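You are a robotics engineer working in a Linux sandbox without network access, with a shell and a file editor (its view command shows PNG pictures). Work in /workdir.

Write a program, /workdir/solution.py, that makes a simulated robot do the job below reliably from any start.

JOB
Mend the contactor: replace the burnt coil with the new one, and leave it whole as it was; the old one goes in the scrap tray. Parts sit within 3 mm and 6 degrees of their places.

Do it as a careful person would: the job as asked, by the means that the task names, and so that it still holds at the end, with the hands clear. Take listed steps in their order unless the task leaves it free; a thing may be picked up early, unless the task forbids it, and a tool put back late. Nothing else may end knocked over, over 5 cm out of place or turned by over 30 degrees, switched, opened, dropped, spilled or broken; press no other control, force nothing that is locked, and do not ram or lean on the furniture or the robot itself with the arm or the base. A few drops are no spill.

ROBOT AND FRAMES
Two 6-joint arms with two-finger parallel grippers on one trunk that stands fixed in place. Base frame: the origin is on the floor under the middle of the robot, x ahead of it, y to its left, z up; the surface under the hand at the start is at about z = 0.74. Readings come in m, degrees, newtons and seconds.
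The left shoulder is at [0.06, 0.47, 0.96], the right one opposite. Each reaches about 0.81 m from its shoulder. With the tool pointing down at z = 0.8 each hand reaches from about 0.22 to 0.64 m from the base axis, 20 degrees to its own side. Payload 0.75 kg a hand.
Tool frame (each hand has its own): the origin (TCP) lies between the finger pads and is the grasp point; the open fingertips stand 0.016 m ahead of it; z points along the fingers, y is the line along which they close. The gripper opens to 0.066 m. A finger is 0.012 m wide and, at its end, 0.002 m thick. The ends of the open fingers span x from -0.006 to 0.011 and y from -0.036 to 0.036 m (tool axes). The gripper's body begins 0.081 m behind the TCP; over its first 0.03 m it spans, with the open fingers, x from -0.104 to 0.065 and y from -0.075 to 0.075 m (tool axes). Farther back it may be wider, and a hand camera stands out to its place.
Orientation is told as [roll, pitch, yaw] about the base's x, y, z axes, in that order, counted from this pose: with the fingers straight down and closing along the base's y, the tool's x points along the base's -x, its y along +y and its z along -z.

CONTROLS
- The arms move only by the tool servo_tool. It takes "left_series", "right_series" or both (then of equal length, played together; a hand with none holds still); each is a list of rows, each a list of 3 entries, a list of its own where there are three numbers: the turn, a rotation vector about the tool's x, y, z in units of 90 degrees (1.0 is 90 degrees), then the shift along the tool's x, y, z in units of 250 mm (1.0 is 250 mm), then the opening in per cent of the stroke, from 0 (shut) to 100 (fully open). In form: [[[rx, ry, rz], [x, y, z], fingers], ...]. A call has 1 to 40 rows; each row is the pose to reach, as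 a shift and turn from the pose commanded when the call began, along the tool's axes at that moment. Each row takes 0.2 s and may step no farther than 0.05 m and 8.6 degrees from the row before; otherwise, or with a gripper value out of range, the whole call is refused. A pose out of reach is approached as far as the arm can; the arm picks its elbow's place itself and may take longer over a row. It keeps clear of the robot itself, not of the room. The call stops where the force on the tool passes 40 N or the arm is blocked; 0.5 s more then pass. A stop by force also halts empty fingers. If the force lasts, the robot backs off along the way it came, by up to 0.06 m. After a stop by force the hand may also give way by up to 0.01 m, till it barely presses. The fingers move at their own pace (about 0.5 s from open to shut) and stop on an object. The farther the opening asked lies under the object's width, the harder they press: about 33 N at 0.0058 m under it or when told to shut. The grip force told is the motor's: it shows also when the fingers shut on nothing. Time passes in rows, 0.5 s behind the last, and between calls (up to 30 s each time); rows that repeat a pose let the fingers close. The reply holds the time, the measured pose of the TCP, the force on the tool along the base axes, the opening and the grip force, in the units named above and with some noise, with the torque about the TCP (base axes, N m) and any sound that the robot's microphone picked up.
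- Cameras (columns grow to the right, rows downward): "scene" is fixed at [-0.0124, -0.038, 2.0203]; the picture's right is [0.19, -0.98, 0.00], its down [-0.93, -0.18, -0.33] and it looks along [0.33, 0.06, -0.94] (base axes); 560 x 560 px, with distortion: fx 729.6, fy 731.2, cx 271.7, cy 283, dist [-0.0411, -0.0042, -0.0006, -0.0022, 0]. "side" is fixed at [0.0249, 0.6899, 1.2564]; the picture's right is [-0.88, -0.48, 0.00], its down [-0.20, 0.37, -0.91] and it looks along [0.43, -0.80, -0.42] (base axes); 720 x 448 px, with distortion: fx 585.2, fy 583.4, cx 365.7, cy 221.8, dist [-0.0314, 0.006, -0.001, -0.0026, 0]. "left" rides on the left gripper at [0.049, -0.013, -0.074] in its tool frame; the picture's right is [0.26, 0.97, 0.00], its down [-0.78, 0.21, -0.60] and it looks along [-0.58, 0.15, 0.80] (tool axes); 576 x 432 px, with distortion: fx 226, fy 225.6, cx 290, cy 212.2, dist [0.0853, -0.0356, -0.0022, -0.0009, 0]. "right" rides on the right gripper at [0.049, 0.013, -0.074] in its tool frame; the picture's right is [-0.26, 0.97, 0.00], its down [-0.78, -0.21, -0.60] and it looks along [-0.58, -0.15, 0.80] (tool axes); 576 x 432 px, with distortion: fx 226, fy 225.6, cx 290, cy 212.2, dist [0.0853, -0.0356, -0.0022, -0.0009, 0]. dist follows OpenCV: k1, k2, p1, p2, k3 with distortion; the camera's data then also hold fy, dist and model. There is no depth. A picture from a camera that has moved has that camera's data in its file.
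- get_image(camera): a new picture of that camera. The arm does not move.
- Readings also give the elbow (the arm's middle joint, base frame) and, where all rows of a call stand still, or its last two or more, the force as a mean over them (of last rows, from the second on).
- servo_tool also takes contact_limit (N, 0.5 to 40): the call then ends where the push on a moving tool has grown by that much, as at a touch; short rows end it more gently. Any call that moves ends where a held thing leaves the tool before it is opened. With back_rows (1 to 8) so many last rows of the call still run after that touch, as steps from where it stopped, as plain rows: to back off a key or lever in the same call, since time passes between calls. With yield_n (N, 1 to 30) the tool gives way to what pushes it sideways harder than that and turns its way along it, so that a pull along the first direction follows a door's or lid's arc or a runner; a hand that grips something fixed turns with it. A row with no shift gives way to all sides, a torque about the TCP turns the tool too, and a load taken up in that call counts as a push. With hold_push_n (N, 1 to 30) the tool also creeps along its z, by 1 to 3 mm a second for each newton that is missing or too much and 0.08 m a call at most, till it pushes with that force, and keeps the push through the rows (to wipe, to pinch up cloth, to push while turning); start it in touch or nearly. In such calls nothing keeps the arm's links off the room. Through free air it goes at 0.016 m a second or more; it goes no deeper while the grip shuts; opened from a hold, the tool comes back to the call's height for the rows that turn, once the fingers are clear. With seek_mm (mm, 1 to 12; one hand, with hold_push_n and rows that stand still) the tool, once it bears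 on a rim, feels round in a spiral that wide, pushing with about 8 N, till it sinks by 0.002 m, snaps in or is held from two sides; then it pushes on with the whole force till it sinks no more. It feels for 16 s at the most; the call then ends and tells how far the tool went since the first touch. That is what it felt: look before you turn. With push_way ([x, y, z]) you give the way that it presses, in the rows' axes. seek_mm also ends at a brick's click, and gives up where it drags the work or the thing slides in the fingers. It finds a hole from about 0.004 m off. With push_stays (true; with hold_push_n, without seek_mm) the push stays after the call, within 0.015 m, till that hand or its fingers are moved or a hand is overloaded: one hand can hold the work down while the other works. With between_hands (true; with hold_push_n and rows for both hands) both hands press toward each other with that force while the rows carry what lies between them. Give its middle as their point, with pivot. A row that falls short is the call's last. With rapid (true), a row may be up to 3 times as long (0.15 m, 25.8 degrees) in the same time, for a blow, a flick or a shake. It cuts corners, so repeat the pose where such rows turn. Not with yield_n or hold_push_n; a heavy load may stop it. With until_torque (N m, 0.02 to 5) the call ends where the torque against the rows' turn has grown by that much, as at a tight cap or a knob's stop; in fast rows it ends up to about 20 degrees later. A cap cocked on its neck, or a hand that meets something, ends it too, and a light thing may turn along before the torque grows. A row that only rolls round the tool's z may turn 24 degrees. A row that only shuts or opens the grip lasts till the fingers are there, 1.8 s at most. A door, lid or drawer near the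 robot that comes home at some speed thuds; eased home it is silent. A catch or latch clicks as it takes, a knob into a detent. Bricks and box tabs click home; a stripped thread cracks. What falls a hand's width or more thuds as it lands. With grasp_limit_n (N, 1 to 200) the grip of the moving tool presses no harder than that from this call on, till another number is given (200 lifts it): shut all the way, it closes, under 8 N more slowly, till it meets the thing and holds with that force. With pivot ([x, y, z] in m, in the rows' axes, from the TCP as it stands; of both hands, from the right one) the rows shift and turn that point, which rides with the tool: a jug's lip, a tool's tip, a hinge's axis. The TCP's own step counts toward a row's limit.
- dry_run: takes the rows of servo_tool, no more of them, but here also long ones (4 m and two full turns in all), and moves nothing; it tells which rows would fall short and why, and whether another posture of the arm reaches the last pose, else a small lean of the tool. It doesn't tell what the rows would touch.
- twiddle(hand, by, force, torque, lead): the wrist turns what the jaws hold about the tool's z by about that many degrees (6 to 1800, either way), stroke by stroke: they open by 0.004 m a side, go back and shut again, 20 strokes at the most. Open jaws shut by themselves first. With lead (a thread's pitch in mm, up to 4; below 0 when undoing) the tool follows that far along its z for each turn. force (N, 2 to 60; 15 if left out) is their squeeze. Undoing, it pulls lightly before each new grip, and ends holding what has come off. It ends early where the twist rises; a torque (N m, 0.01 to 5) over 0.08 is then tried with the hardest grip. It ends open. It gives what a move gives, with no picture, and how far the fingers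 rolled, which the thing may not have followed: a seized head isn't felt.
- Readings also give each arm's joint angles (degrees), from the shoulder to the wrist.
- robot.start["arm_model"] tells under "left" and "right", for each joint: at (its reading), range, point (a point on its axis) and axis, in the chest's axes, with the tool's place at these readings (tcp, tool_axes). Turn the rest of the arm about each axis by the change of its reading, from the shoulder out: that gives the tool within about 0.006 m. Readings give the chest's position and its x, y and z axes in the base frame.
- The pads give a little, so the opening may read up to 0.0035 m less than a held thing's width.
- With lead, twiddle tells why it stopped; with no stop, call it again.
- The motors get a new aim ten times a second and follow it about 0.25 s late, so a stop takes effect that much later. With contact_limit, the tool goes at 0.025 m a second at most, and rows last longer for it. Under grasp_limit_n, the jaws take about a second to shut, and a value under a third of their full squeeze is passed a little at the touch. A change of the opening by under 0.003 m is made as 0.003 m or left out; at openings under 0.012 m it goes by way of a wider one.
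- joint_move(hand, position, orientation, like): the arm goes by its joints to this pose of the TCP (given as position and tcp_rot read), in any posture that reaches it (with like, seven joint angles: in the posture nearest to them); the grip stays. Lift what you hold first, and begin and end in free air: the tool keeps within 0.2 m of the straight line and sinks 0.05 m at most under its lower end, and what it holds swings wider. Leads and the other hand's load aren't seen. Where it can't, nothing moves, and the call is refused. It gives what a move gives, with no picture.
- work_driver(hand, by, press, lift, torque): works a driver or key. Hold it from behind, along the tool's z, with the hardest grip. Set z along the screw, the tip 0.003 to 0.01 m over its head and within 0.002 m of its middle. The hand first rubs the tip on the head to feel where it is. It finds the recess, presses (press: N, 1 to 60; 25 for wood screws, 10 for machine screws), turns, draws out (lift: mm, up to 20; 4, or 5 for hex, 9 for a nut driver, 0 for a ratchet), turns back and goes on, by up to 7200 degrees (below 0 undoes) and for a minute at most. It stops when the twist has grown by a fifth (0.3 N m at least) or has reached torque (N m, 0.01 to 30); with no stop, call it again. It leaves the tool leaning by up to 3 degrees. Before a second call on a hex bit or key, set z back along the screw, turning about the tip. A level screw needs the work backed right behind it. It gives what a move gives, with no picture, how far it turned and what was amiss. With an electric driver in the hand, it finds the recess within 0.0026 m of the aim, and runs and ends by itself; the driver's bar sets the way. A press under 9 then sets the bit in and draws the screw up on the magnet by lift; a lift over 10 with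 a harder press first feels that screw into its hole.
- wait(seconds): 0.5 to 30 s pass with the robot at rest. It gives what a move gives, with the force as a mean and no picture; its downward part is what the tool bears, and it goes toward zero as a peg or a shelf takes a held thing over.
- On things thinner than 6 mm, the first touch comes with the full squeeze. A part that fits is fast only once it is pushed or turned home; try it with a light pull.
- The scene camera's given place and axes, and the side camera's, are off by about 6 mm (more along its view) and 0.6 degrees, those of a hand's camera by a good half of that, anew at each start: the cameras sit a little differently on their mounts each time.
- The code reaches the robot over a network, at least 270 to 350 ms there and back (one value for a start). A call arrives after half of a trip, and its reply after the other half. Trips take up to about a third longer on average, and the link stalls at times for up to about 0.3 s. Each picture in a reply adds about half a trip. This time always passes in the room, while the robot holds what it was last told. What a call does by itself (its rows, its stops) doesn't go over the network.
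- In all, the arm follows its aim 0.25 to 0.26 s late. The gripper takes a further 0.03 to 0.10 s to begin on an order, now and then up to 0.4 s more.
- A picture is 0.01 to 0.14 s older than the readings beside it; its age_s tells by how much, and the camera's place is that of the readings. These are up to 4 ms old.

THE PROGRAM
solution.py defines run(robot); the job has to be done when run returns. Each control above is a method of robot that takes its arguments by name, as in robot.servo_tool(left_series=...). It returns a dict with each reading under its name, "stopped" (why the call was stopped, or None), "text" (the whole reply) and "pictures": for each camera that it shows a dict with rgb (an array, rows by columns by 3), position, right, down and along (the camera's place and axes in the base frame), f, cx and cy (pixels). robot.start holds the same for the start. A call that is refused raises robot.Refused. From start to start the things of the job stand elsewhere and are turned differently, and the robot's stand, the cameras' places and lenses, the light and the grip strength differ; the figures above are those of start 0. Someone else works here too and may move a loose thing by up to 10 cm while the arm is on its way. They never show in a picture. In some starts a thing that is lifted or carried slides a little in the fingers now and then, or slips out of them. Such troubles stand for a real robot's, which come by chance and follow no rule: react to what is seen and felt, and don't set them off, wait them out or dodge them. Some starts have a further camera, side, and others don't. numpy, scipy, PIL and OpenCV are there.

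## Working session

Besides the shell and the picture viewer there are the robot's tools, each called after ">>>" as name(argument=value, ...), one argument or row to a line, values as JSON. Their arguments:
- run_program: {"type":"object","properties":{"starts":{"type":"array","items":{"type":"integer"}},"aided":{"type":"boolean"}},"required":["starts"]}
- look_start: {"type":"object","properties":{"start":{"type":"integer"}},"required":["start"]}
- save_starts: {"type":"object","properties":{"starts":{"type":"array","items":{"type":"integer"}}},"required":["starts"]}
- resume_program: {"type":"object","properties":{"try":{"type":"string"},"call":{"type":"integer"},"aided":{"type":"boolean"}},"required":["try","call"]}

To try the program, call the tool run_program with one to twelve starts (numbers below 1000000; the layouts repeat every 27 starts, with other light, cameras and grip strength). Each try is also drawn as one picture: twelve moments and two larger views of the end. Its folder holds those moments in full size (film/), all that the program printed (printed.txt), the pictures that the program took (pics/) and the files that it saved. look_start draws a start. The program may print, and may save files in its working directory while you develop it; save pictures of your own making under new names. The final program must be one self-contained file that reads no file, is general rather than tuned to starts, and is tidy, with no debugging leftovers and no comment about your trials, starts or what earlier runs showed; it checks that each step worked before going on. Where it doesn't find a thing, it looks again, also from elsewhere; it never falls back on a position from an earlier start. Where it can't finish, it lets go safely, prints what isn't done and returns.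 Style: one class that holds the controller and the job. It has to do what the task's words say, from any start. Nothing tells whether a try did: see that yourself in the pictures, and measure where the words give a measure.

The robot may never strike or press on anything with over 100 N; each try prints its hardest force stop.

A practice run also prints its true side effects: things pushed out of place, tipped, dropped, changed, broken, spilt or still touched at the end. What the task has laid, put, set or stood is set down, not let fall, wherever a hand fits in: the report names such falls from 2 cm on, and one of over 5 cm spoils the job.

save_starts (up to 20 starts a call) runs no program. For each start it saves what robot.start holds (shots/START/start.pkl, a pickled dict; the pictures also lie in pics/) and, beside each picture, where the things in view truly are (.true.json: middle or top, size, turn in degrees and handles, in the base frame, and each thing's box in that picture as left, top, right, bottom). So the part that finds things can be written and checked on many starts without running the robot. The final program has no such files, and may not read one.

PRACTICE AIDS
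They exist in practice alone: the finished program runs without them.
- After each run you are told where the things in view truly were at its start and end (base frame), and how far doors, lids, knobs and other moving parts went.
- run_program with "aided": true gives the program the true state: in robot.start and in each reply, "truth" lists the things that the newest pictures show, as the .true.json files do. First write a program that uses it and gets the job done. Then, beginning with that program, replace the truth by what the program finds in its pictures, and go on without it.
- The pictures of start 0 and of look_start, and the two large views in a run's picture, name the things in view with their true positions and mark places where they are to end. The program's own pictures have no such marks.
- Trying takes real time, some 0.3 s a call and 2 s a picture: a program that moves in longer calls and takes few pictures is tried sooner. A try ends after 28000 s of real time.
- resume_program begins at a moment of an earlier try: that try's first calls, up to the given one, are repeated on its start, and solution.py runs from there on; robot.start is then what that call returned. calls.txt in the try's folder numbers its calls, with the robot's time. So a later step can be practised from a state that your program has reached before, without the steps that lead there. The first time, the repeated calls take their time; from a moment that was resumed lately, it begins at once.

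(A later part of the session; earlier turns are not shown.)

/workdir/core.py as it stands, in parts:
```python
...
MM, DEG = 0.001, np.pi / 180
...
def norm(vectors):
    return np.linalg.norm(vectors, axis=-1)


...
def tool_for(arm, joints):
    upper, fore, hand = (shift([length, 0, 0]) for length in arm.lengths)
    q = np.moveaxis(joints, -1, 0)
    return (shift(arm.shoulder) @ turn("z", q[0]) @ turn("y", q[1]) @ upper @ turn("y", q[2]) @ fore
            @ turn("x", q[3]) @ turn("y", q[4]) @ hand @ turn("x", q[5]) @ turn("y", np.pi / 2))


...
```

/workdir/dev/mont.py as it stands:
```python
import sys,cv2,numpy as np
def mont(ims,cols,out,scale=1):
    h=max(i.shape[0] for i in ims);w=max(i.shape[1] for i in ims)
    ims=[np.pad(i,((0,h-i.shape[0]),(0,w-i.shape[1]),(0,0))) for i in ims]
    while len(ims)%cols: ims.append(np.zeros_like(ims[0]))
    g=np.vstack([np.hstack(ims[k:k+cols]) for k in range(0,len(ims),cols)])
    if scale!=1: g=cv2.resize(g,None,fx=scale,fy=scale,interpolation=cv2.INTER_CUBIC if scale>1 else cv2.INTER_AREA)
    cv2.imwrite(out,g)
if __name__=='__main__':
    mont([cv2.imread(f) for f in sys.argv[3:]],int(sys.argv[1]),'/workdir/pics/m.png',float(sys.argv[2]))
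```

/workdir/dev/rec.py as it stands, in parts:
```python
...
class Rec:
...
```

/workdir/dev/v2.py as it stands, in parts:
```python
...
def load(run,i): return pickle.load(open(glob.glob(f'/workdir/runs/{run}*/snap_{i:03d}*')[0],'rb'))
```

```bash
cd /workdir && sed -n 1,330p src/d_job.py
```

```text
# ---------------------------------------------------------------- the job

STEPS = (("cover", "aside"), ("carrier", "aside"), ("armature", "aside"), ("burnt coil", "tray"),
         ("new coil", "seat"), ("armature", "seat"), ("carrier", "seat"), ("cover", "seat"))
# How far the command must lead each joint to keep it turning down (first row) or up (second row).
FRICTION = np.array([[-0.16, -1.8, -0.25, -0.2, -0.55, -0.3], [0.16, 0.5, 0.8, 0.2, 0.1, 0.3]]) * DEG
SMALLEST_TURN = np.array([0.02, 0.03, 0.07, 0.08, 0.08, 0.15]) * DEG
GOOD_FIT = 0.45


class Mender:
    """Drives both arms through the job. A step that goes wrong raises RuntimeError and is redone."""

    def __init__(self, robot):
        self.robot, self.reading = robot, robot.start
        self.arms = [self.new_arm(side) for side in ("left", "right")]
        self.things = {}
        self.mat = np.zeros(MAP_SHAPE, bool)
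        self.backdrop = np.full(MAP_SHAPE, TABLE + 0.1, np.float32)

    def new_arm(self, side):
        start = self.robot.start
        model = start["arm_model"][side]
        chain = np.array([model["point"][1], model["point"][3], model["point"][5], model["tcp"]])
        return SimpleNamespace(
            side=side, lengths=norm(np.diff(chain, axis=0)),
            shoulder=start["chest position"] + chain[0] @ np.array(start["chest axes"]),
            lead=np.zeros(6), friction=FRICTION.copy(), way=np.zeros(6), parked=False,
            skew=np.eye(4), offset=np.zeros(3), fixed_at=None, mount=None, mount_score=-1.0,
            opening=STROKE, holds=None, grip=None)

    # ------------------------------------------------------------ moving

    def read_pose(self, arm):
        turned = Rotation.from_euler("xyz", self.reading[arm.side + "_tcp_rot"], degrees=True)
        return pose(turned.as_rotvec(), self.reading[arm.side + "_position"]) @ turn("y", np.pi)

    def width(self, arm):
        return self.reading[arm.side + "_grip_width"]

    def tool(self, arm):
        """The tool's true pose: the reading, corrected by what the camera last saw."""
        read = self.read_pose(arm)
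        true = arm.skew @ read
        true[:3, 3] = read[:3, 3] + arm.offset
        return true

    def set_tool(self, arm, true):
        read = self.read_pose(arm)
        arm.skew, arm.offset = pose(rotvec_of(true @ inverse(read))), true[:3, 3] - read[:3, 3]
        arm.fixed_at = joints_for(arm, read)

    def joints(self, arm, tools):
        """The joint angles at which the tool truly has these poses."""
        read = inverse(arm.skew) @ tools
        read[..., :3, 3] = tools[..., :3, 3] - arm.offset
        return joints_for(arm, read)

    def command(self, arm, angles):
        """Send the motors through these joint angles, in rows that servo_tool accepts."""
        path = [joints_for(arm, self.read_pose(arm)) + arm.lead]
        for aim in angles:
            a, b = tool_for(arm, np.array([path[-1], aim]))
            rows = int(max(norm(b[:3, 3] - a[:3, 3]) / 0.04, angle_between(a, b) / (7 * DEG))) + 1
            path += list(np.linspace(path[-1], aim, rows + 1)[1:])
        tools = tool_for(arm, np.array(path))
        for first in range(0, len(path) - 1, 40):
            steps = inverse(tools[first]) @ tools[first + 1:first + 41]
            rows = [[(rotvec_of(step) / (np.pi / 2)).tolist(), (step[:3, 3] / 0.25).tolist(),
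                     float(100 * arm.opening / STROKE)] for step in steps]
            self.reading = self.robot.servo_tool(**{arm.side + "_series": rows})
            arm.parked = False
            if self.reading["stopped"]:
                arm.lead, arm.way = np.zeros(6), np.zeros(6)
                arm.friction += FRICTION.mean(0) - arm.friction.mean(0)
                self.check_hold(arm)
                raise RuntimeError(self.reading["stopped"])
        arm.lead = wrapped(path[-1] - joints_for(arm, self.read_pose(arm)))
        self.check_hold(arm)

    def check_hold(self, arm):
        if arm.holds and self.width(arm) < width_in(arm.holds, inverse(arm.grip)) - 8 * MM:
            name, arm.holds = arm.holds, None
            raise RuntimeError(f"the {name} left the fingers")

    def follow(self, arm, tools, free=True):
        """Move through true poses, leading each joint by its friction, which free moves measure."""
        start = joints_for(arm, self.read_pose(arm))
        there, aim, way, since = start.copy(), start + arm.lead, np.zeros(6), start.copy()
        aims = []
        for angles in self.joints(arm, tools):
            turning = np.sign(angles - there) * (np.abs(angles - there) > SMALLEST_TURN)
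            since = np.where((turning != 0) & (turning != way), there, since)
            way = np.where(turning != 0, turning, way)
            there = np.where(turning != 0, angles, there)
            aim = np.where(turning != 0, angles + np.where(turning > 0, *arm.friction[::-1]), aim)
            aims.append(aim)
        self.command(arm, aims)
        if free:
            reached = joints_for(arm, self.read_pose(arm))
            for j in np.flatnonzero(way):
                side = int(way[j] > 0)
                surplus = arm.lead[j] - arm.friction[side, j]
                stuck = (reached[j] - since[j]) * way[j] < SMALLEST_TURN[j]
                drifted = not stuck and (way[j] * arm.way[j] >= 0 or abs(there[j] - since[j]) > 3 * DEG)
                arm.friction[slice(None) if drifted else side, j] += surplus * (1.0 if stuck else 0.7)
                way[j] = arm.way[j] if stuck else way[j]
            middle, slack = arm.friction.mean(0), np.diff(arm.friction, axis=0)[0]
            slack = np.clip(slack, *np.outer([0.3, 2.2], FRICTION[1] - FRICTION[0]))
            arm.friction = middle + np.outer([-0.5, 0.5], slack)
        arm.way = np.where(way != 0, way, arm.way)

    def glide(self, arm, goal, stride=10 * MM, free=True):
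        self.follow(arm, line_between(self.tool(arm), goal, stride), free)

    def settle(self, arm, goal, tolerance, tries=5):
        """Glide to the goal and creep up on it until the tool is within tolerance sideways."""
        for attempt in range(tries):
            tool = self.tool(arm)
            miss = tool[:3, 3] - goal[:3, 3]
            level = abs(miss[2]) < 1.2 * MM + tolerance
            if level and norm(miss[:2]) < tolerance and angle_between(tool, goal) < tolerance / 0.06:
                return
            self.glide(arm, raised(goal, min(miss[2], 0)) if level and attempt else goal)

    def descend(self, arm, goal, stride):
        """Go straight down to the goal in short steps; True if something bears the tool up."""
        height = self.tool(arm)[2, 3] - goal[2, 3]
        levels = np.linspace(height, 0, int(max(height, 0) / stride) + 2)
        for last, level in zip(levels, levels[1:]):
            before = self.tool(arm)[2, 3]
            self.glide(arm, raised(goal, level), 4 * MM, free=False)
            after = self.tool(arm)[2, 3]
            if after - goal[2, 3] - level > 2.2 * MM and before - after < 0.6 * (last - level):
                return True
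        return False

    def relax(self, arm):
        """Stop pressing: aim each joint where it stands."""
        self.command(arm, [joints_for(arm, self.read_pose(arm)) + arm.friction.mean(0)])
        arm.way = np.zeros(6)

    def set_fingers(self, arm, opening):
        arm.opening = min(opening, STROKE)
        self.command(arm, [joints_for(arm, self.read_pose(arm)) + arm.lead] * 2)

    def ground(self, without=None, wide=False):
        """Heights of everything on the table, with a margin that is narrow round the contactor."""
        ground = self.backdrop
        for name, at in self.things.items():
            if name != without:
                margin = 14 if wide else 2 if name == "base" or self.is_seated(name) else 6
                ground = np.maximum(ground, widened(heights_of(name, at), margin * MM))
        return ground

    def travel(self, arm, goal):
        """Go up, across and down to the goal, or as low over it as is safe."""
        points = hand_points(self.width(arm))
        margin = 18 * MM if arm.fixed_at is not None else 35 * MM
        if arm.holds:
            points, margin = np.vstack([points, apply(arm.grip, BODIES[arm.holds].points[::3])]), 14 * MM
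        start = self.tool(arm)
        ends = self.joints(arm, np.array([start, goal]))
        count = int(max(norm(goal[:3, 3] - start[:3, 3]) / 0.025, np.abs(ends[1] - ends[0]).max() / (6 * DEG)))
        part = np.linspace(0, 1, count + 2)[:, None]
        read = tool_for(arm, ends[0] + part * (ends[1] - ends[0]))
        tools = arm.skew @ read
        tools[:, :3, 3] = read[:, :3, 3] + arm.offset
        lift = margin - clearance(self.ground(wide=True), tools, points)
        end = raised(goal, max(lift[-1], 0))
        tools = raised(tools, np.maximum((tools[:, 2, 3] + lift).max() - tools[:, 2, 3], 0))
        self.follow(arm, np.concatenate([line_between(start, tools[0], 12 * MM), tools[1:],
                                         line_between(tools[-1], end, 15 * MM)]))

    def park(self, arm):
        if not arm.parked:
            self.travel(arm, shift([*arm.shoulder[:2] + [0.27, 0], TABLE + 0.24]) @ turn("y", np.pi))
            arm.parked = True

    # ------------------------------------------------------------ looking

    def picture(self, camera):
        return self.robot.get_image(camera=camera)["pictures"][camera]

    def calibrate(self, arm, picture):
        """Find where the camera sits on the hand from the outline of the open fingers."""
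        view = view_of(picture)
        view.camera = inverse(self.read_pose(arm)) @ view.camera
        found = best_match(view, [lambda change: finger_edges(view, self.width(arm), change)],
                           spread(view.camera, (0.3, 0.3, 0.3), (2, 2, 4.5)), 24)
        if found.score > arm.mount_score:
            arm.mount, arm.mount_score = inverse(found.correction) @ view.camera, found.score

    def hand_view(self, arm):
        picture = self.picture(arm.side)
        if arm.mount_score < 0.95 and self.width(arm) > 60 * MM:
            self.calibrate(arm, picture)
        tool = self.tool(arm)
        view = view_of(picture, tool @ arm.mount)
        for shape in (FINGER_BLADE, FINGER_KNUCKLE):
            for finger in both_fingers(shape, self.width(arm)):
                fill_hull(view.free, project(view, apply(tool, finger)), 0)
        view.free = cv2.erode(view.free, np.ones((7, 7), np.uint8))
        return view

    def doubt(self, arm):
        """How unsure the tool's pose is; that grows with the way gone since the camera fixed it."""
        tilt, place = 3.0, 11.0
        if arm.fixed_at is not None:
            gone = np.abs(joints_for(arm, self.read_pose(arm)) - arm.fixed_at).sum() / DEG
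            tilt, place = min(0.5 + 0.025 * gone, 2.5), min(1.2 + 0.07 * gone, 7.0)
        return spread(shift(self.tool(arm)[:3, 3]), [tilt] * 3, [place, place, min(place, 6)])

    def others(self, *names):
        """The poses of all things but these, with what the hands hold."""
        held = {arm.holds: self.tool(arm) @ arm.grip for arm in self.arms if arm.holds}
        return {name: at for name, at in {**self.things, **held}.items() if name not in names}

    def refix(self, arm, view, correction):
        self.set_tool(arm, correction @ self.tool(arm))
        view.camera = correction @ view.camera

    def see_base(self, arm, view):
        """Fix the tool's pose by the contactor, which stands still."""
        whole = {name: at for name, at in self.things.items() if name == "base" or self.is_seated(name)}
        twists = self.doubt(arm)
        for scale, tries in ((1, 24), (2, 60)):
            found = fit(view, [whole], self.others(*whole), twists * scale, tries)
            if found and found.score > GOOD_FIT:
                self.refix(arm, view, inverse(found.correction))
                return
        raise RuntimeError("the contactor is not where it was expected")

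    def see_loose(self, arm, view, name):
        """Look for a thing that lies on the table near its known place, and level the tool by it."""
        at = self.things[name]
        twists = np.vstack([self.doubt(arm), spread(shift(middle_of(name, at)), (0.2, 0.2, 4), (4, 4, 0.2))])
        found = fit(view, [{name: at}], self.others(name), twists, 30)
        if not found or found.score < GOOD_FIT:
            del self.things[name]
            raise RuntimeError(f"the {name} is not where it was expected")
        seen, tool = found.poses[name], self.tool(arm)
        up = at[:3, :3].T @ UP
        correction = about(tool[:3, 3], np.cross(seen[:3, :3] @ up, UP))
        gap = middle_of(name, at) - middle_of(name, correction @ seen)
        correction = shift(gap if arm.fixed_at is None and norm(gap) < 35 * MM else gap * UP) @ correction
        self.refix(arm, view, correction)
        self.things[name] = correction @ seen

    def see_grip(self, arm, view):
        """Measure how the held part sits between the fingers."""
        name, tool = arm.holds, self.tool(arm)
        for scale, tries in ((1, 12), (3, 60)):
            twists = spread(tool @ shift([0, 0, 10 * MM]), (0.6, 2.5 * scale, 0.6), (2 * scale, 0.6, 2 * scale))
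            found = fit(view, [{name: tool @ arm.grip}], self.others(name), twists, tries)
            if found and found.score > GOOD_FIT:
                arm.grip = inverse(tool) @ found.poses[name]
                return
        raise RuntimeError(f"the {name} can't be made out in the hand")

    def see_seated(self, arm, view, name):
        """Measure where a part lies in or on the contactor."""
        at = self.things[name]
        found = fit(view, [{name: at}], self.others(name), spread(at, (1.5, 1.5, 1), (1, 1, 1.5)), 12)
        if not found or found.score < GOOD_FIT - 0.1:
            del self.things[name]
            raise RuntimeError(f"the {name} can't be made out in the contactor")
        self.things[name] = found.poses[name]

    def search(self, view, name, doubt):
        """Look all over a view for a thing; it is noted and True is returned if it is there."""
        shape, others, fits = BODIES[name], self.others(name), []
        yaws = turn("z", np.arange(0, 360 / shape.symmetry, 15) * DEG)
        for place in sightings(view, name, others, 3):
            guesses = [{name: shift(place) @ yaw} for yaw in yaws]
            if name == "base":
                guesses = [dict(guess, cover=raised(guess[name], BODIES["cover"].seat)) for guess in guesses]
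            twists = np.vstack([doubt, spread(shift(place), (0.1, 0.1, 5), (9, 9, 0.5))])
            fits.append(fit(view, guesses, others, twists, 1))
        found = max(filter(None, fits), key=lambda found: found.evidence, default=None)
        if not found or found.score < GOOD_FIT - 0.1:
            return False
        at = found.poses[name]
        self.things[name] = shift([at[0, 3], at[1, 3], TABLE]) @ turn("z", np.arctan2(at[1, 0], at[0, 0]))
        return True

    def scene_view(self):
        for arm in self.arms:
            self.park(arm)
        return view_of(self.picture("scene"))

    def find(self, name):
        if not self.search(self.scene_view(), name, np.zeros((0, 6))):
            raise RuntimeError(f"the {name} was not found")

    def survey(self):
        """Find the things, the free mat, and what rises behind it."""
        for arm in self.arms:
            self.calibrate(arm, self.robot.start["pictures"][arm.side])
        view = self.scene_view()
        for name in ("base", "tray", "new coil"):
            if not self.search(view, name, np.zeros((0, 6))):
                self.find(name)
            if name == "base":
                self.things.update({part: self.seat_of(part) for part, _ in STEPS[:4]})
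        on_mat = np.isin(colour_map(view), ("mat", "shade")) | silhouette(view, self.things, 4)
        mat = sample(on_mat.astype(np.uint8), project(view, MAP_POINTS))
        mat = cv2.morphologyEx(mat, cv2.MORPH_CLOSE, np.ones((7, 7), np.uint8))
        regions = cv2.connectedComponents(mat)[1]
        self.mat = regions == look_up(regions, self.things["base"][:3, 3])
        behind = MAP_POINTS[..., 0] > self.things["base"][0, 3]
        rise = 2 * distance_from(self.mat)
        self.backdrop = (TABLE + np.minimum(rise, np.where(behind, 0.15, 0.015))).astype(np.float32)

    # ------------------------------------------------------------ planning

    def seat_of(self, name):
        return raised(self.things["base"], BODIES[name].seat)

    def is_seated(self, name):
        distance, angle = misfit(name, self.things[name], self.seat_of(name))
        return name != "base" and distance < 2.4 * MM and angle < 4 * DEG

    def is_at(self, name, where):
        if where == "seat":
            return self.is_seated(name)
        holder = self.things["tray" if where == "tray" else "base"]
        spot = np.abs(apply(inverse(holder), apply(self.things[name], hull_of(name))))
        if where == "tray":
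            return spot[:, :2].max() < 53 * MM and spot[:, 2].min() < TRAY_FLOOR + 4 * MM
```

```bash
cd /workdir && sed -n 331,700p src/d_job.py
```

```text
        return (spot.mean(0)[:2] > BODIES["base"].half[:2]).any()

    def free_spots(self, name, yaws):
        """Poses for a part on the free mat, and a cost for those with little room round them."""
        room = distance_from(~self.mat | (self.ground(name) > TABLE + MM))
        places = MAP_POINTS[::10, ::10][room[::10, ::10] > 40 * MM]
        spots = (shift(places)[:, None] @ yaws).reshape(-1, 4, 4)
        gap = look_up(room, apply(spots, BODIES[name].points[::12])).min(1)
        near = norm(spots[:, :2, 3] - self.things["base"][:2, 3])
        cost = (np.maximum(55 * MM - gap, 0) / (20 * MM)) ** 2 + 3 * near
        return spots[gap > 18 * MM], cost[gap > 18 * MM]

    def goals(self, name, where):
        """Poses in which a part may end up, with their costs."""
        if where == "aside":
            spots, costs = self.free_spots(name, pose(rotvec_of(self.things["base"]))[None])
            return spots, costs + 10 * np.maximum(0.14 - np.abs(spots[:, 1, 3]), 0)  # leaves the middle free
        if where == "tray":
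            yaws = turn("z", np.arange(0, 360, 15) * DEG)
            return raised(self.things["tray"], TRAY_FLOOR) @ yaws, np.zeros(len(yaws))
        likes = self.seat_of(name) @ turn("z", np.arange(BODIES[name].symmetry) * np.pi)
        return likes[[np.argmin(angle_between(self.things[name], likes))]], np.zeros(1)

    def efforts(self, arm, name, places, grasps):
        """The cost of each grasp (columns) on the part at each place (rows); infinite if it fails."""
        tools = places[:, None] @ grasps
        span = norm(tools[..., :3, 3] - arm.offset - arm.lengths[2] * tools[..., :3, 2] - arm.shoulder)
        lean = np.arccos(np.clip(-tools[..., 2, 2], -1, 1))
        able = (span < 0.57) & (span > 0.27) & (lean < 56 * DEG) & (np.abs(tools[..., 2, 1]) < 0.4)
        cost, tools = np.full(able.shape, np.inf), tools[able]
        if able.any():
            angles, points = self.joints(arm, tools) / DEG, hand_points(STROKE)
            limited = (angles[:, 1] > -13) | (angles[:, 4] > 116) | (angles[:, 4] < 20) | (np.abs(angles[:, 5]) > 160)
            blocked = clearance(self.ground(name), tools, points) < 0.5 * MM
            tight = clearance(self.ground(name, wide=True), tools, points) < 0
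            cost[able] = np.where(limited | blocked, np.inf, (lean[able] / (25 * DEG)) ** 2 + tight
                                  + (np.maximum(span[able] - 0.51, 0) / 0.025) ** 3 + (angles[:, 5] / 180) ** 2)
        return cost

    def plan(self, name, where):
        """The arm, grasp and goal of the next move, and whether that goal is only a stop on the way."""
        start, (goals, goal_costs) = self.things[name][None], self.goals(name, where)
        grasps = grasps_of(name)
        grasps = grasps[np.minimum((start @ grasps)[:, 2, 2], grasps[:, 2, 2]) < -0.5]
        picks = [self.efforts(arm, name, start, grasps) for arm in self.arms]
        drops = [self.efforts(arm, name, goals, grasps) + goal_costs[:, None] for arm in self.arms]
        costs, ends, final = np.add(picks, drops), goals, True
        if not costs.size or costs.min() > 7:
            spots, spot_costs = self.free_spots(name, turn("z", np.arange(0, 360, 20) * DEG))
            keep = np.argsort(spot_costs + 20 * np.abs(spots[:, 1, 3]))[:1200]
            stops = np.array([self.efforts(arm, name, spots[keep], grasps) for arm in self.arms])
            onward = (stops + np.min(drops, 1, initial=np.inf)[:, None]).min((0, 2)) + spot_costs[keep] + 3
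            detours = picks + stops + onward[:, None]
            if detours.min(initial=np.inf) < costs.min(initial=np.inf):
                costs, ends, final = detours, spots[keep], False
        if not np.isfinite(costs).any():
            raise RuntimeError(f"there is no way to move the {name}")
        side, end, grasp = np.unravel_index(costs.argmin(), costs.shape)
        return self.arms[side], grasps[grasp], ends[end], final

    # ------------------------------------------------------------ handling

    def see(self, arm, name):
        view = self.hand_view(arm)
        if self.is_seated(name):
            self.see_base(arm, view)
        else:
            self.see_loose(arm, view, name)

    def pick(self, arm, name, grasp):
        planned = self.things[name]
        self.travel(arm, raised(planned @ grasp @ shift([0, 0, -30 * MM]), 30 * MM))
        self.see(arm, name)
        distance, angle = misfit(name, self.things[name], planned)
        if distance > 20 * MM or angle > 12 * DEG:
            raise RuntimeError(f"the {name} has moved")
        for _ in range(3):
            at = self.things[name]
            top = apply(at, hull_of(name))[:, 2].max()
            depth = top - apply(at @ grasp, hand_points(STROKE))[:, 2].min()
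            self.settle(arm, raised(at @ grasp, depth + 7 * MM), 1.5 * MM)
            self.see(arm, name)
            if norm((self.things[name] @ grasp - self.tool(arm))[:2, 3]) < 4 * MM:
                break
        goal = self.things[name] @ grasp
        if self.descend(arm, raised(goal, 3 * MM), 8 * MM):
            raise RuntimeError(f"the fingers met something beside the {name}")
        self.settle(arm, goal, 0.7 * MM)
        self.set_fingers(arm, 0)
        if abs(self.width(arm) - width_in(name, grasp) + MM) > 3.5 * MM:
            raise RuntimeError(f"the fingers missed the {name}")
        arm.holds, arm.grip = name, inverse(self.tool(arm)) @ self.things.pop(name)

    def release(self, arm):
        """Let go of a part that rests on something, and rise to where the camera sees it."""
        self.relax(arm)
        name, arm.holds = arm.holds, None
        self.things[name] = self.tool(arm) @ arm.grip
        self.set_fingers(arm, self.width(arm) + 11 * MM)
        self.glide(arm, raised(self.tool(arm), 38 * MM))
        self.set_fingers(arm, STROKE)

    def set_down(self, arm, goal, in_tray):
        name = arm.holds
        self.travel(arm, goal @ inverse(arm.grip))
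        view = self.hand_view(arm)
        self.see_grip(arm, view)
        if in_tray:
            before = self.things["tray"]
            self.see_loose(arm, view, "tray")
            goal = self.things["tray"] @ inverse(before) @ goal
        tool = goal @ inverse(arm.grip)
        self.settle(arm, raised(tool, 8 * MM), 2 * MM)
        if not self.descend(arm, raised(tool, -20 * MM), 3.5 * MM):
            raise RuntimeError(f"nothing bears the {name}")
        self.release(arm)
        self.things[name] = goal
        self.see_loose(arm, self.hand_view(arm), name)

    def line_up(self, arm, seat):
        """Bring the held part just over its guides, looking and correcting until it is true."""
        name, shape = arm.holds, BODIES[arm.holds]
        foot, rim = hull_of(name)[::2], self.things["base"][2, 3] + shape.rim
        for _ in range(9):
            view = self.hand_view(arm)
            self.see_grip(arm, view)
            self.see_base(arm, view)
            at = self.tool(arm) @ arm.grip
            miss = apply(inverse(seat) @ at, foot) - foot
            gap = apply(at, foot)[:, 2].min() - rim
            if np.abs(miss[:, :2]).max() < 0.55 * MM and np.ptp(miss[:, 2]) < 1.5 * MM and gap < 6 * MM:
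                return
            height = np.clip(gap / 2, 3 * MM, 8 * MM) + rim - seat[2, 3]
            self.settle(arm, raised(seat, height) @ inverse(arm.grip), (0.3 if gap < 10 * MM else 1) * MM)

    def insert(self, arm, seat):
        name, shape = arm.holds, BODIES[arm.holds]
        self.travel(arm, seat @ inverse(arm.grip))
        for _ in range(6):
            self.line_up(arm, seat)
            tool = seat @ inverse(arm.grip)
            self.descend(arm, raised(tool, -4 * MM), 4.5 * MM)
            if self.tool(arm)[2, 3] - tool[2, 3] < 2.5 * MM:
                self.release(arm)
                view = self.hand_view(arm)
                self.see_base(arm, view)
                self.see_seated(arm, view, name)
                return
            self.relax(arm)
            self.glide(arm, raised(tool, shape.rim - shape.seat + 12 * MM), 6 * MM)
        raise RuntimeError(f"the {name} does not go in")

    def recover(self):
        """Get the hands empty and clear after a step that went wrong."""
        for arm in self.arms:
            if arm.holds:
                name = arm.holds
                self.things[name] = self.tool(arm) @ arm.grip
                spots, costs = self.goals(name, "aside")
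                costs = costs + self.efforts(arm, name, spots, inverse(arm.grip)[None])[:, 0]
                del self.things[name]
                self.set_down(arm, spots[costs.argmin()], False)
            elif not arm.parked:
                self.set_fingers(arm, STROKE)
                self.glide(arm, raised(self.tool(arm), 30 * MM))

    def bring(self, name, where):
        """Move a part to its seat, to the tray or aside; True once it is seen to be there."""
        for _ in range(8):
            try:
                for thing in (name, "tray")[:1 + (where == "tray")]:
                    if thing not in self.things:
                        self.find(thing)
                if self.is_at(name, where):
                    return True
                arm, grasp, goal, final = self.plan(name, where)
                self.park(self.arms[arm is self.arms[0]])
                self.pick(arm, name, grasp)
                if final and where == "seat":
                    self.insert(arm, goal)
                else:
                    self.set_down(arm, goal, final and where == "tray")
            except RuntimeError as trouble:
                print(f"Moving the {name}: {trouble}.")
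                self.recover()
        return False

    def mend(self):
        self.survey()
        for index, (name, where) in enumerate(STEPS):
            if not self.bring(name, where):
                print("Not done:", ", ".join(f"{name} to {where}" for name, where in STEPS[index:]))
                break
        for arm in self.arms:
            self.park(arm)


def run(robot):
    Mender(robot).mend()
```

```bash
cd /workdir && cat dev/t10.py; echo ------; cat dev/m2.py; echo -----; cat dev/rec.py; ls runs; ls dev
```

```text
def run(robot):
    p = Proxy(robot); _state.update(n=0, fits=[], moves=[]); now = robot.start; p.start = EMB['start']
    m = _state['m'] = Dev(p); m.reading = now
    m.things = {k: np.array(v) for k, v in EMB['things'].items()}
    m.backdrop[:] = TABLE
    arm = m.arms[0]
    arm.skew, arm.offset = pose(np.array([-0.34, -2.5, 1.48]) * DEG), np.array([-8.02, -0.73, 0.88]) * MM
    arm.fixed_at = joints_for(arm, m.read_pose(arm))
    def look():
        v = m.hand_view(arm); m.see_base(arm, v); m.see_seated(arm, v, 'cover')
    look()
    here = m.tool(arm)
    m.set_fingers(arm, 0)
    top = m.things['cover'][:3, 3] + 33 * MM * UP
    goal = here.copy(); goal[:3, 3] = top - here[:3, :3] @ FINGERTIP
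    m.settle(arm, raised(goal, 6 * MM), 1.5 * MM)
    for d in range(0, 34, 3):
        try: m.glide(arm, raised(goal, -d * MM), 4 * MM, free=False)
        except RuntimeError as e: print('stop', e); break
        print('PRESS', d, (m.tool(arm) - goal)[:3, 3] * 1000, m.reading['left_wrist_force'], m.reading.get('heard'))
        if m.reading.get('heard'): break
    m.relax(arm)
    m.glide(arm, here); m.set_fingers(arm, STROKE); look()
------
exec(open('/workdir/dev/rec.py').read())
arm=SimpleNamespace(lengths=np.array([.30594,.3,.2]),shoulder=np.array([.06,.47,.96]))
def fuse(q,ja):
    p=tool_for(arm,q)[:3,3];a=(np.delete(ja,2)*[-1,1,1,-1,1,-1]+[0,-78.69,-11.31,0,0,0])*DEG
    P=tool_for(arm,a+np.vstack([np.zeros(6),np.eye(6)*1e-4]))[:,:3,3];J=(P[1:]-P[0]).T/1e-4
    return a+np.linalg.pinv(J)@(p-P[0])
if __name__=='__main__':
  for run in ('011_start0','011_start4'):
    for rows in pickle.load(open(f'/workdir/runs/{run}/steps.pkl','rb')):
        C=np.array([r[2] for r in rows])/DEG;Q=np.array([fuse(r[3],r[4]) for r in rows])/DEG;I=[i for i,r in enumerate(rows) if r[1]][1:]
        print(run)
        for j in range(6):
            for sg in (-1,1):
                k=[i for i in I if (C[i,j]-C[i-1,j])*sg>0]
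                k.sort(key=lambda i:(C[i,j]-Q[i-1,j])*sg)
                print(j,sg,' '.join(f'{C[i,j]-Q[i-1,j]:.2f}>{C[i,j]-Q[i,j]:.2f}>{C[i,j]-Q[i+2,j]:.2f}'.replace('0.','.') for i in k[::1]))
-----
import sys,pickle,glob,time,json
exec(open('/workdir/core.py').read())
sys.path.insert(0,'/workdir/dev')
from mont import mont
np.set_printoptions(suppress=True,precision=2,linewidth=170)
class Rec:
    def __init__(s,run):
        s.dir=glob.glob(f'/workdir/runs/{run}')[0]; d=pickle.load(open(s.dir+'/record.pkl','rb')); s.__dict__.update(d)
        s.calls=[i for i,c in enumerate(s.log) if c[0]=='get_image']
    def picture(s,n):
        i=s.calls[n]; cam,p=list(s.log[i][2]['pictures'].items())[0]
        if p.get('rgb') is not None: return dict(p,rgb=cv2.imdecode(p['rgb'],1))
        fs=sorted(f for f in glob.glob(s.dir+'/pics/*.png') if not f.split('/')[-1].startswith('000_'))
        fs.sort(key=lambda f:int(f.split('/')[-1].split('_')[0]))
        return dict(p,rgb=cv2.imread(fs[n])[...,::-1].copy())
    def view(s,f):
        v=view_of(s.picture(f['pic']),f['camera'].copy()); v.free=np.unpackbits(f['free'])[:v.free.size].reshape(v.free.shape); return v
    def fits_of(s,n): return [f for f in s.fits if f['pic']==n]
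def drawfit(view,moving,fixed,im=None,s=2,col=(0,255,255)):
    if im is None:
        im=cv2.resize((np.clip((view.tone**2-8)/255,0,1)**.7*255).astype(np.uint8)[...,::-1],None,fx=s,fy=s,interpolation=cv2.INTER_CUBIC)
    e=outline(view,moving,fixed)
    off=np.arange(-1,1.1,.25)
    r=response(view.sharp,e,e.pixels[:,None]+off[:,None]*e.normals[:,None]).max(1) if len(e.pixels) else []
    for u,c,k in zip(e.pixels,e.crease,r): cv2.circle(im,tuple(np.round(((u+.5)*s-.5)*16).astype(int).tolist()),14,(255,0,255) if k<.2 else (255,255,0) if c else col,-1,cv2.LINE_AA,4)
    return im,e
def crop(view,moving,fixed,size=540,pad=14):
    e=outline(view,moving,fixed); lo,hi=e.pixels.min(0)-pad,e.pixels.max(0)+pad; c=(lo+hi)/2; h=(hi-lo).max()/2
    s=max(2,int(size/2/h)+1); im,_=drawfit(view,moving,fixed,s=s)
    return cv2.resize(cv2.getRectSubPix(im,(int(2*h*s),)*2,tuple(((c+.5)*s).tolist())),(size,size),interpolation=cv2.INTER_AREA)
003_start4
004_start4
005_start4
006_start4
007_start4
008_start4
009_start0
009_start4
010_start4
011_start0
011_start4
ba.py
base.pkl
base.py
build.sh
bundle.py
ctl0.py
emb.py
f1.py
f2.py
fit0.py
fixed.txt
geo.py
hook.py
m1.py
m2.py
mont.py
p1.py
p2.py
poses006.pkl
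rec.py
s1.py
sh.py
snaps.py
t1.py
t10.py
t11.py
t2.py
t3.py
t4.py
t5.py
t6.py
t7.py
t8.py
t9.py
v1.py
v2.py
v3.py
```

```bash
cd /workdir && for r in runs/009_*; do echo == $r; grep -v "mv t" $r/printed.txt | grep -v "   fit" | cut -c1-170; done
```

```text
== runs/009_start0
   mount left 0.97 [ 53.09  -9.45 -75.48]
   mount right 0.97 [ 52.57  12.97 -76.67]
t=8 PLAN cover->aside left final=True from [454.61  99.41 822.16] lean 10 span 0.522 roll 54 to [320.   242.66 770.16] lean 10 span 0.324 roll 69
  t=33 descend touch=False e=[ 0.58 -1.14  1.3 ] F=[4.6, -3.3, 6.0]
  t=35 grip 55.0 F=[2.9, -2.6, 8.0] skew=[ 1.47 -3.07 -1.  ] off=[  3.19 -23.43   2.16]
  t=44 descend touch=True e=[-0.11 -0.88 22.01] F=[-0.9, -1.4, 10.0]
t=50 PLAN carrier->aside left final=True from [454.61  77.41 816.66] lean 10 span 0.535 roll 55 to [460.   240.66 764.16] lean 10 span 0.445 roll 78
  t=66 descend touch=False e=[ 1.71 -0.84  1.22] F=[4.2, -4.1, 6.3]
  t=71 grip 31.2 F=[-15.1, 12.7, 3.3] skew=[ 0.62 -3.2  -0.84] off=[  3.53 -22.33   2.98]
  t=81 descend touch=True e=[ 2.3  -2.23 21.42] F=[-0.1, 0.0, 12.3]
t=87 PLAN armature->aside left final=True from [454.61  77.41 810.16] lean 10 span 0.535 roll 55 to [560.   260.66 764.16] lean 10 span 0.530 roll 79
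  t=97 descend touch=True e=[ 4.79 -1.35 15.08] F=[-16.8, 14.5, 2.1]
Moving the armature: the fingers met something beside the armature.
t=100 PLAN armature->aside left final=True from [454.61  77.41 810.16] lean 10 span 0.535 roll 55 to [560.   260.66 764.16] lean 10 span 0.530 roll 79
  t=109 descend touch=False e=[ 0.02 -0.15  0.02] F=[-16.6, 13.7, 3.4]
  t=116 grip 19.4 F=[0.2, -1.6, 7.2] skew=[ 1.03 -3.23 -0.91] off=[  3.33 -23.34   3.38]
  t=124 descend touch=True e=[ 0.29 -1.14 24.59] F=[-11.4, 3.6, 4.1]
t=129 PLAN burnt coil->tray left final=True from [454.61  77.41 782.16] lean 10 span 0.533 roll 55 to [333.44  42.91 774.16] lean 10 span 0.473 roll 2
  t=146 descend touch=False e=[ 1.05 -0.18  2.91] F=[-17.9, 13.2, 4.3]
  t=152 grip 47.3 F=[-4.1, 1.6, 6.3] skew=[ 0.9  -3.08 -1.05] off=[  2.86 -23.18   2.47]
  t=164 descend touch=True e=[ 0.88 -0.46 20.74] F=[2.0, -1.2, 10.2]
t=170 PLAN new coil->seat right final=False from [ 411.11 -122.86  770.  ] lean 0 span 0.494 roll -2 to [299.14 -97.65 770.  ] lean 0 span 0.443 roll -53
  t=192 descend touch=False e=[-3.02 -1.77 -3.83] F=[-0.9, -1.4, 5.4]
  t=195 grip 47.3 F=[14.7, 14.8, -0.5] skew=[ 2.26 -2.9  -0.01] off=[  0.63 -10.21   2.27]
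  t=203 descend touch=True e=[ 0.91  0.94 19.98] F=[-4.8, -5.9, 13.9]
t=210 PLAN new coil->seat left final=True from [300.24 -95.05 769.77] lean 20 span 0.546 roll 6 to [454.61  80.55 781.77] lean 20 span 0.509 roll 66
  t=234 descend touch=False e=[ 0.13  0.5  -0.03] F=[-8.8, 20.3, 5.0]
  t=236 grip 47.3 F=[-3.0, 5.9, 4.4] skew=[-1.4  -2.94 -0.99] off=[  2.86 -23.18   5.24]
  t=274 lined up [-0.06  0.37 35.56] [-0.18  0.17 -0.27]
  t=286 descend touch=True e=[ 1.15 -0.54  4.45] F=[-20.9, 16.0, 10.2]
  t=292 SEATED? new coil [ 0.45 -0.83  0.38] [-0.58  0.55 -0.01]
t=292 PLAN armature->seat left final=True from [561.43 259.08 764.16] lean 10 span 0.533 roll 81 to [454.61  77.41 810.16] lean 10 span 0.535 roll 55
Moving the armature: the armature is not where it was expected.
t=305 PLAN armature->seat left final=True from [561.35 264.94 764.16] lean 10 span 0.530 roll 81 to [454.61  77.41 810.16] lean 10 span 0.535 roll 55
Moving the armature: the armature is not where it was expected.
t=321 PLAN armature->seat left final=True from [561.37 264.93 764.16] lean 10 span 0.530 roll 81 to [454.61  77.41 810.16] lean 10 span 0.535 roll 55
  t=334 descend touch=False e=[-0.4  -0.18 -1.68] F=[3.0, -1.3, 5.3]
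  t=336 grip 19.4 F=[5.1, -2.0, 6.6] skew=[ 0.93 -2.86 -0.87] off=[  2.32 -21.89   0.38]
  t=383 lined up [ 0.19  0.03 15.18] [-0.05  0.19  0.2 ]
  t=389 descend touch=True e=[ 0.18 -0.54  3.68] F=[-7.6, 7.8, 3.0]
  t=395 SEATED? armature [ 0.24 -0.61  0.17] [ 0.01  0.24 -0.19]
t=395 PLAN carrier->seat left final=True from [462.32 237.44 764.16] lean 10 span 0.448 roll 77 to [454.61  77.41 816.66] lean 10 span 0.535 roll 55
  t=407 descend touch=False e=[-0.9   0.52 -0.69] F=[-13.9, 6.1, 5.1]
  t=414 grip 31.2 F=[-14.8, 6.5, 3.5] skew=[ 1.14 -3.13 -0.7 ] off=[  3.65 -23.71   1.77]
  t=474 lined up [-0.06 -0.18 12.56] [-0.18 -0.12  0.11]
  t=479 descend touch=True e=[ 1.58 -0.2   3.86] F=[-8.7, 8.2, 10.3]
  t=484 SEATED? carrier [ 1.69 -0.11  0.61] [-0.29 -0.26  0.19]
t=484 PLAN cover->seat left final=True from [318.37 241.1  770.15] lean 5 span 0.334 roll 65 to [454.61  97.82 822.15] lean 5 span 0.534 roll 53
  t=498 descend touch=False e=[-0.54 -0.35  0.47] F=[-0.7, 0.2, 6.6]
  t=502 grip 55.1 F=[-2.7, 2.1, 4.6] skew=[ 0.61 -2.79 -0.71] off=[  4.66 -23.69   0.91]
  t=553 lined up [ 0.31 -0.03  8.26] [-0.11  0.08  0.08]
  t=557 descend touch=True e=[0.23 0.32 7.42] F=[-11.3, 9.8, 4.4]
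  t=573 lined up [-0.07 -0.12 10.82] [-0.01 -0.    0.01]
  t=578 descend touch=True e=[0.32 0.58 6.51] F=[2.5, -0.2, 10.0]
  t=622 lined up [ 0.27 -0.18  6.68] [0.17 0.28 0.09]
  t=626 descend touch=True e=[0.29 0.33 6.05] F=[0.9, 1.2, 9.9]
  t=631 SEATED? cover [0.16 0.21 2.39] [ 0.05  0.21 -0.27]
t=631 PLAN cover->seat left final=True from [454.98  98.   824.56] lean 5 span 0.535 roll 53 to [454.61  97.82 822.15] lean 5 span 0.534 roll 53
  t=641 descend touch=True e=[ 0.31 -0.05 21.25] F=[20.6, -15.6, -3.3]
Moving the cover: the fingers met something beside the cover.
END t 648.9 calls 478 pics 87 cpu 81
== runs/009_start4
   mount left 0.99 [ 46.88 -12.45 -74.7 ]
   mount right 0.88 [ 45.41  11.92 -75.83]
t=8 PLAN cover->aside left final=True from [442.09 119.63 822.15] lean 5 span 0.511 roll 51 to [299.94 201.08 770.15] lean 5 span 0.348 roll 49
  t=30 descend touch=False e=[-0.7   1.19 -1.17] F=[2.3, -4.0, 6.3]
  t=37 grip 55.0 F=[-3.2, 1.6, 5.9] skew=[ 0.13 -2.28  1.24] off=[-7.81 -0.68  1.28]
  t=46 descend touch=True e=[ 2.41 -1.74 20.61] F=[-9.8, 8.1, 12.1]
t=52 PLAN carrier->aside left final=True from [442.15  99.22 816.66] lean 10 span 0.512 roll 55 to [440.   260.66 764.16] lean 10 span 0.418 roll 77
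  t=65 descend touch=False e=[ 1.26  1.36 -1.34] F=[4.1, -1.7, 5.6]
  t=72 grip 31.2 F=[14.8, -12.4, 0.0] skew=[-0.19 -2.33  1.4 ] off=[-8.6   0.78  0.72]
  t=81 descend touch=True e=[ 1.66 -0.45 18.96] F=[3.3, -2.0, 10.7]
t=88 PLAN armature->aside left final=True from [442.15  99.22 810.16] lean 10 span 0.511 roll 56 to [360.   300.66 764.16] lean 10 span 0.329 roll 83
  t=101 descend touch=False e=[-0.05 -0.04  0.2 ] F=[-9.7, 8.4, 4.8]
  t=106 grip 19.5 F=[13.2, -11.6, 0.2] skew=[ 0.36 -2.1   1.41] off=[-8.1  -0.12  1.86]
  t=115 descend touch=True e=[ 1.62 -0.83 19.91] F=[-8.0, 4.8, 10.9]
t=122 PLAN burnt coil->tray left final=False from [442.14 102.36 781.77] lean 20 span 0.486 roll 69 to [278.7  -76.42 769.77] lean 20 span 0.521 roll 8
  t=137 descend touch=False e=[0.22 0.41 0.31] F=[1.0, -0.6, 5.8]
  t=139 grip 47.5 F=[-4.2, 4.9, 6.8] skew=[ 0.5  -2.06  1.52] off=[-8.64  1.87  0.58]
  t=149 descend touch=True e=[ 1.46 -0.92 18.82] F=[-6.7, 19.3, 6.1]
t=155 PLAN burnt coil->tray right final=True from [281.67 -80.14 770.15] lean 5 span 0.435 roll 45 to [ 444.25 -112.11  774.15] lean 5 span 0.508 roll -2
   mount right 0.92 [ 45.46  11.85 -75.84]
   mount right 0.96 [ 45.49  12.01 -75.6 ]
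  t=174 descend touch=True e=[ 3.3   5.   10.12] F=[-6.8, -13.7, 4.4]
Moving the burnt coil: the fingers met something beside the burnt coil.
t=177 PLAN burnt coil->tray right final=True from [281.64 -78.39 770.15] lean 5 span 0.437 roll 47 to [ 444.25 -112.11  774.15] lean 5 span 0.508 roll -4
  t=186 descend touch=True e=[0.61 4.13 2.44] F=[-7.3, -12.5, 4.6]
Moving the burnt coil: the fingers met something beside the burnt coil.
t=189 PLAN burnt coil->tray right final=True from [281.34 -78.62 770.15] lean 5 span 0.437 roll 47 to [ 444.25 -112.11  774.15] lean 5 span 0.508 roll -4
  t=201 descend touch=False e=[ 0.08  0.96 -0.16] F=[-7.7, -11.8, 4.5]
  t=208 grip 45.2 F=[-7.2, -12.0, 4.0] skew=[-1.34  0.26  0.  ] off=[-4.15  6.41  0.29]
  t=218 descend touch=True e=[ 0.04  0.49 20.84] F=[-6.4, -7.4, 8.5]
t=224 PLAN new coil->seat left final=True from [324.15  29.96 769.71] lean -5 span 0.531 roll 8 to [442.14 102.61 781.71] lean -5 span 0.519 roll -129
  t=244 descend touch=False e=[-0.99  1.17 -4.27] F=[2.8, -3.0, 5.5]
  t=251 grip 47.3 F=[0.7, -0.8, 6.2] skew=[-1.04 -2.5   1.54] off=[-8.64  1.87 -0.16]
  t=271 lined up [ 0.18 -0.04 36.17] [-0.05 -0.16  0.05]
  t=275 descend touch=True e=[ 0.9  -0.91 36.17] F=[8.6, -7.5, 13.0]
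  t=285 lined up [-0.08 -0.06 37.62] [-0.17  0.03  0.09]
  t=298 descend touch=True e=[ 1.03 -0.17  5.2 ] F=[6.0, -3.9, 15.4]
  t=305 SEATED? new coil [ 0.77 -0.46  1.55] [-0.06  0.01 -0.05]
t=305 PLAN armature->seat left final=True from [364.86 300.91 764.16] lean 10 span 0.333 roll 82 to [442.15  99.22 810.16] lean 10 span 0.511 roll 55
  t=325 descend touch=False e=[-0.73  0.07 -0.41] F=[3.6, -1.9, 4.8]
  t=332 grip 19.5 F=[-3.9, 2.3, 3.7] skew=[-0.75 -1.92  1.12] off=[-8.32 -1.65  1.25]
  t=385 lined up [ 0.19 -0.02 15.26] [-0.03 -0.17 -0.07]
  t=390 descend touch=True e=[ 0.52 -1.21  3.56] F=[2.6, -2.9, 8.4]
  t=397 SEATED? armature [ 0.33 -1.23 -0.18] [ 0.02  0.77 -0.3 ]
t=397 PLAN carrier->seat left final=True from [440.15 260.17 764.16] lean 10 span 0.419 roll 78 to [442.15  99.22 816.66] lean 10 span 0.512 roll 56
  t=411 descend touch=False e=[ 1.02 -1.92  0.08] F=[-11.8, 5.6, 4.1]
  t=418 grip 31.2 F=[-6.7, 1.8, 4.8] skew=[ 0.12 -1.93  1.53] off=[-8.29 -0.47  1.74]
  t=426 lined up [ 0.1   0.09 14.65] [ 0.04  0.35 -0.09]
  t=433 descend touch=True e=[ 1.04 -1.23  4.65] F=[-3.0, 2.7, 8.1]
  t=439 SEATED? carrier [ 0.89 -1.08  0.86] [ 0.36 -0.06 -0.17]
t=439 PLAN cover->seat left final=True from [303.16 199.53 770.15] lean 5 span 0.351 roll 55 to [442.09 119.63 822.15] lean 5 span 0.511 roll 54
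  t=454 descend touch=False e=[-0.2  -0.1   0.83] F=[2.0, -2.7, 5.5]
  t=460 grip 55.0 F=[1.2, -2.7, 8.2] skew=[-0.34 -2.5   1.48] off=[-8.02 -0.73  0.88]
  t=501 lined up [0.38 0.33 5.47] [-0.5  -0.17 -0.18]
  t=504 descend touch=True e=[ 0.16 -0.62  5.88] F=[4.3, -4.4, 9.7]
  t=510 SEATED? cover [-0.08 -0.36  1.87] [ 1.08  0.22 -0.27]
END t 516.6 calls 360 pics 63 cpu 58
```

```bash
cd /workdir && cat > dev/m3.py <<'E'
exec(open('/workdir/dev/rec.py').read())
import glob
for f in sorted(glob.glob('/workdir/shots/*/start.pkl'))[:27:3]:
    s=pickle.load(open(f,'rb')); print(f.split('/')[-2], s['chest position'], np.array(s['chest axes']).ravel(), s['left_tcp_rot'], s['right_tcp_rot'], s['left_joint angles'], s['right_joint angles'])
print([k for k in s if k not in('pictures','arm_model','text')])
print({k:v for k,v in s['arm_model']['left'].items() if k in('range','at')})
arm=SimpleNamespace(lengths=np.array([.30594,.3,.2]),shoulder=np.zeros(3))
for run in ('009_start0','009_start4'):
    r=Rec(run)
    print([ (i,c[2]['heard']) for i,c in enumerate(r.log) if c[2].get('heard')], 'heard' in r.log[5][2])
    rows=[]
    for m in r.moves:
        d=(m['q1']-m['q0'])/DEG
        if m['free'] or m['by']=='descend':
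            T=tool_for(arm,m['q1']); w=T[:3,3]-.2*T[:3,2]
            rows.append((norm(w[:2]),*d,*(m['l1']/DEG),m['n']))
    R=np.array(rows)
    for j in range(6):
        for sg in (-1,1):
            k=(R[:,1+j]*sg>.4)&(R[:,-1]<=4)
            out=[]
            for lo,hi in((.25,.4),(.4,.47),(.47,.56)):
                kk=k&(R[:,0]>=lo)&(R[:,0]<hi)
                out.append(f'{np.median(R[kk,7+j]):6.2f}±{R[kk,7+j].std():.2f} n={kk.sum():3d}' if kk.any() else ' '*17)
            print(j,sg,' | '.join(out))
E
python3 dev/m3.py
```

```text
0 [0.0, 0.0001, 0.9601] [1. 0. 0. 0. 1. 0. 0. 0. 1.] [0.6, 0.5, 0.0] [-0.6, 0.4, 0.1] [50.0, 7.4, 0.0, 72.7, 0.0, 100.7, 50.0] [53.2, 23.2, 0.0, 74.1, 0.0, 83.4, 53.0]
11 [-0.0001, -0.0001, 0.96] [1. 0. 0. 0. 1. 0. 0. 0. 1.] [0.5, 0.5, -0.1] [-0.6, 0.5, 0.0] [36.6, 11.4, 0.0, 86.7, -0.1, 82.5, 36.4] [52.8, 21.9, 0.0, 62.2, 0.1, 96.8, 52.8]
14 [0.0001, -0.0001, 0.9601] [1. 0. 0. 0. 1. 0. 0. 0. 1.] [0.5, 0.4, 0.0] [-0.7, 0.4, 0.0] [49.8, 5.2, 0.0, 79.3, 0.0, 96.3, 49.7] [55.0, 31.3, 0.0, 61.1, 0.0, 88.5, 54.9]
17 [-0.0, -0.0, 0.96] [ 1.  0.  0. -0.  1.  0.  0.  0.  1.] [0.3, 0.5, -0.1] [-0.7, 0.5, 0.2] [25.2, -10.0, 0.0, 107.9, -0.1, 82.8, 25.1] [58.1, 48.5, 0.0, 30.3, 0.1, 102.1, 57.9]
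2 [0.0, 0.0001, 0.96] [ 1.  0.  0. -0.  1.  0.  0.  0.  1.] [0.5, 0.4, 0.0] [-0.6, 0.3, 0.0] [50.1, 8.1, 0.0, 71.9, 0.0, 100.7, 50.0] [52.7, 20.8, 0.0, 63.4, 0.0, 96.4, 52.6]
22 [-0.0001, 0.0002, 0.9601] [ 1.  0.  0. -0.  1.  0.  0.  0.  1.] [0.5, 0.4, 0.0] [-0.4, 0.2, 0.1] [50.2, 8.1, 0.0, 73.9, 0.0, 98.7, 50.1] [51.3, 12.9, 0.0, 73.9, 0.0, 93.7, 51.2]
25 [0.0, 0.0001, 0.9601] [ 1.  0.  0. -0.  1.  0.  0.  0.  1.] [0.5, 0.6, 0.0] [-0.7, 0.4, 0.1] [39.9, 4.9, 0.0, 89.2, 0.0, 86.7, 39.8] [53.0, 22.3, 0.0, 70.6, 0.0, 87.9, 52.9]
4 [0.0, 0.0002, 0.96] [ 1.  0.  0. -0.  1.  0.  0.  0.  1.] [0.4, 0.5, -0.1] [-0.6, 0.4, -0.1] [33.4, 11.0, 0.0, 85.5, -0.1, 84.2, 33.2] [53.5, 24.8, 0.0, 71.8, 0.0, 84.3, 53.6]
7 [0.0001, -0.0002, 0.9599] [1. 0. 0. 0. 1. 0. 0. 0. 1.] [0.2, 0.4, 0.0] [-0.8, 0.5, 0.0] [15.0, 6.6, 0.0, 81.9, -0.1, 92.0, 14.9] [54.7, 30.6, 0.0, 54.3, 0.0, 96.1, 54.7]
['stopped', 'time', 'left_position', 'left_tcp_rot', 'left_wrist_force', 'left_moment', 'left_grip_width', 'left_gripper_force', 'left_joint angles', 'left_elbow', 'right_position', 'right_tcp_rot', 'right_wrist_force', 'right_moment', 'right_grip_width', 'right_gripper_force', 'right_joint angles', 'right_elbow', 'chest position', 'chest axes']
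{'at': [14.98, 6.6, 0.0, 81.92, -0.07, 91.95, 14.93], 'range': [[-175.0, 175.0], [-104.0, 70.0], [0.0, 0.0], [2.0, 178.0], [-175.0, 175.0], [-105.0, 126.0], [-175.0, 175.0]]}
[(15, 'pop')] False
0 -1  -0.36±0.00 n=  1 |  -0.21±0.06 n=  2 |  -0.13±0.05 n=  6
0 1                   |                   |   0.01±0.11 n=  5
1 -1  -0.80±0.00 n=  1 |  -1.97±0.15 n=  3 |  -2.52±0.30 n= 29
1 1   0.53±0.11 n=  9 |   0.51±0.35 n=  9 |  -0.01±0.30 n= 59
2 -1                   |  -0.07±0.67 n=  8 |   0.55±0.34 n= 53
2 1                   |   1.46±0.12 n=  2 |   1.33±0.44 n= 59
3 -1   0.40±0.21 n=  4 |   0.63±0.41 n=  5 |   0.04±0.25 n= 28
3 1   0.58±0.07 n=  2 |   0.53±0.31 n=  5 |   0.21±0.31 n= 22
4 -1  -0.10±0.13 n=  8 |  -0.78±0.28 n= 10 |  -0.63±0.28 n= 91
4 1   0.27±0.00 n=  1 |  -0.36±0.31 n=  5 |  -0.35±0.29 n= 52
5 -1  -0.59±0.13 n=  3 |  -0.59±0.23 n=  7 |  -0.32±0.24 n= 41
5 1  -0.25±0.23 n=  6 |  -0.48±0.31 n=  4 |  -0.10±0.26 n= 47
[(16, 'pop')] False
0 -1  -0.23±0.00 n=  1 |   0.04±0.06 n=  3 |  -0.10±0.07 n=  4
0 1                   |                   |   0.10±0.13 n=  3
1 -1  -1.90±0.36 n=  5 |  -1.86±0.19 n=  6 |  -2.84±0.24 n= 11
1 1   0.16±0.28 n= 18 |   0.33±0.26 n= 20 |  -0.32±0.48 n= 43
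2 -1   0.39±0.19 n=  5 |   0.04±0.32 n= 13 |   0.95±0.38 n= 28
2 1   1.17±0.39 n=  3 |   0.97±0.22 n= 11 |   1.69±0.53 n= 30
3 -1   0.32±0.21 n=  5 |  -0.06±0.29 n=  3 |  -0.52±0.22 n= 11
3 1  -0.03±0.11 n=  4 |  -0.12±0.34 n=  4 |   0.02±0.32 n= 11
4 -1  -0.73±0.19 n= 18 |  -0.49±0.23 n= 21 |  -0.86±0.30 n= 56
4 1  -0.15±0.25 n=  4 |  -0.31±0.23 n=  8 |  -0.52±0.24 n= 25
5 -1  -0.01±0.20 n=  7 |   0.28±0.47 n= 10 |  -0.19±0.24 n= 22
5 1  -0.17±0.32 n= 10 |   0.55±0.39 n=  9 |   0.17±0.29 n= 24
```

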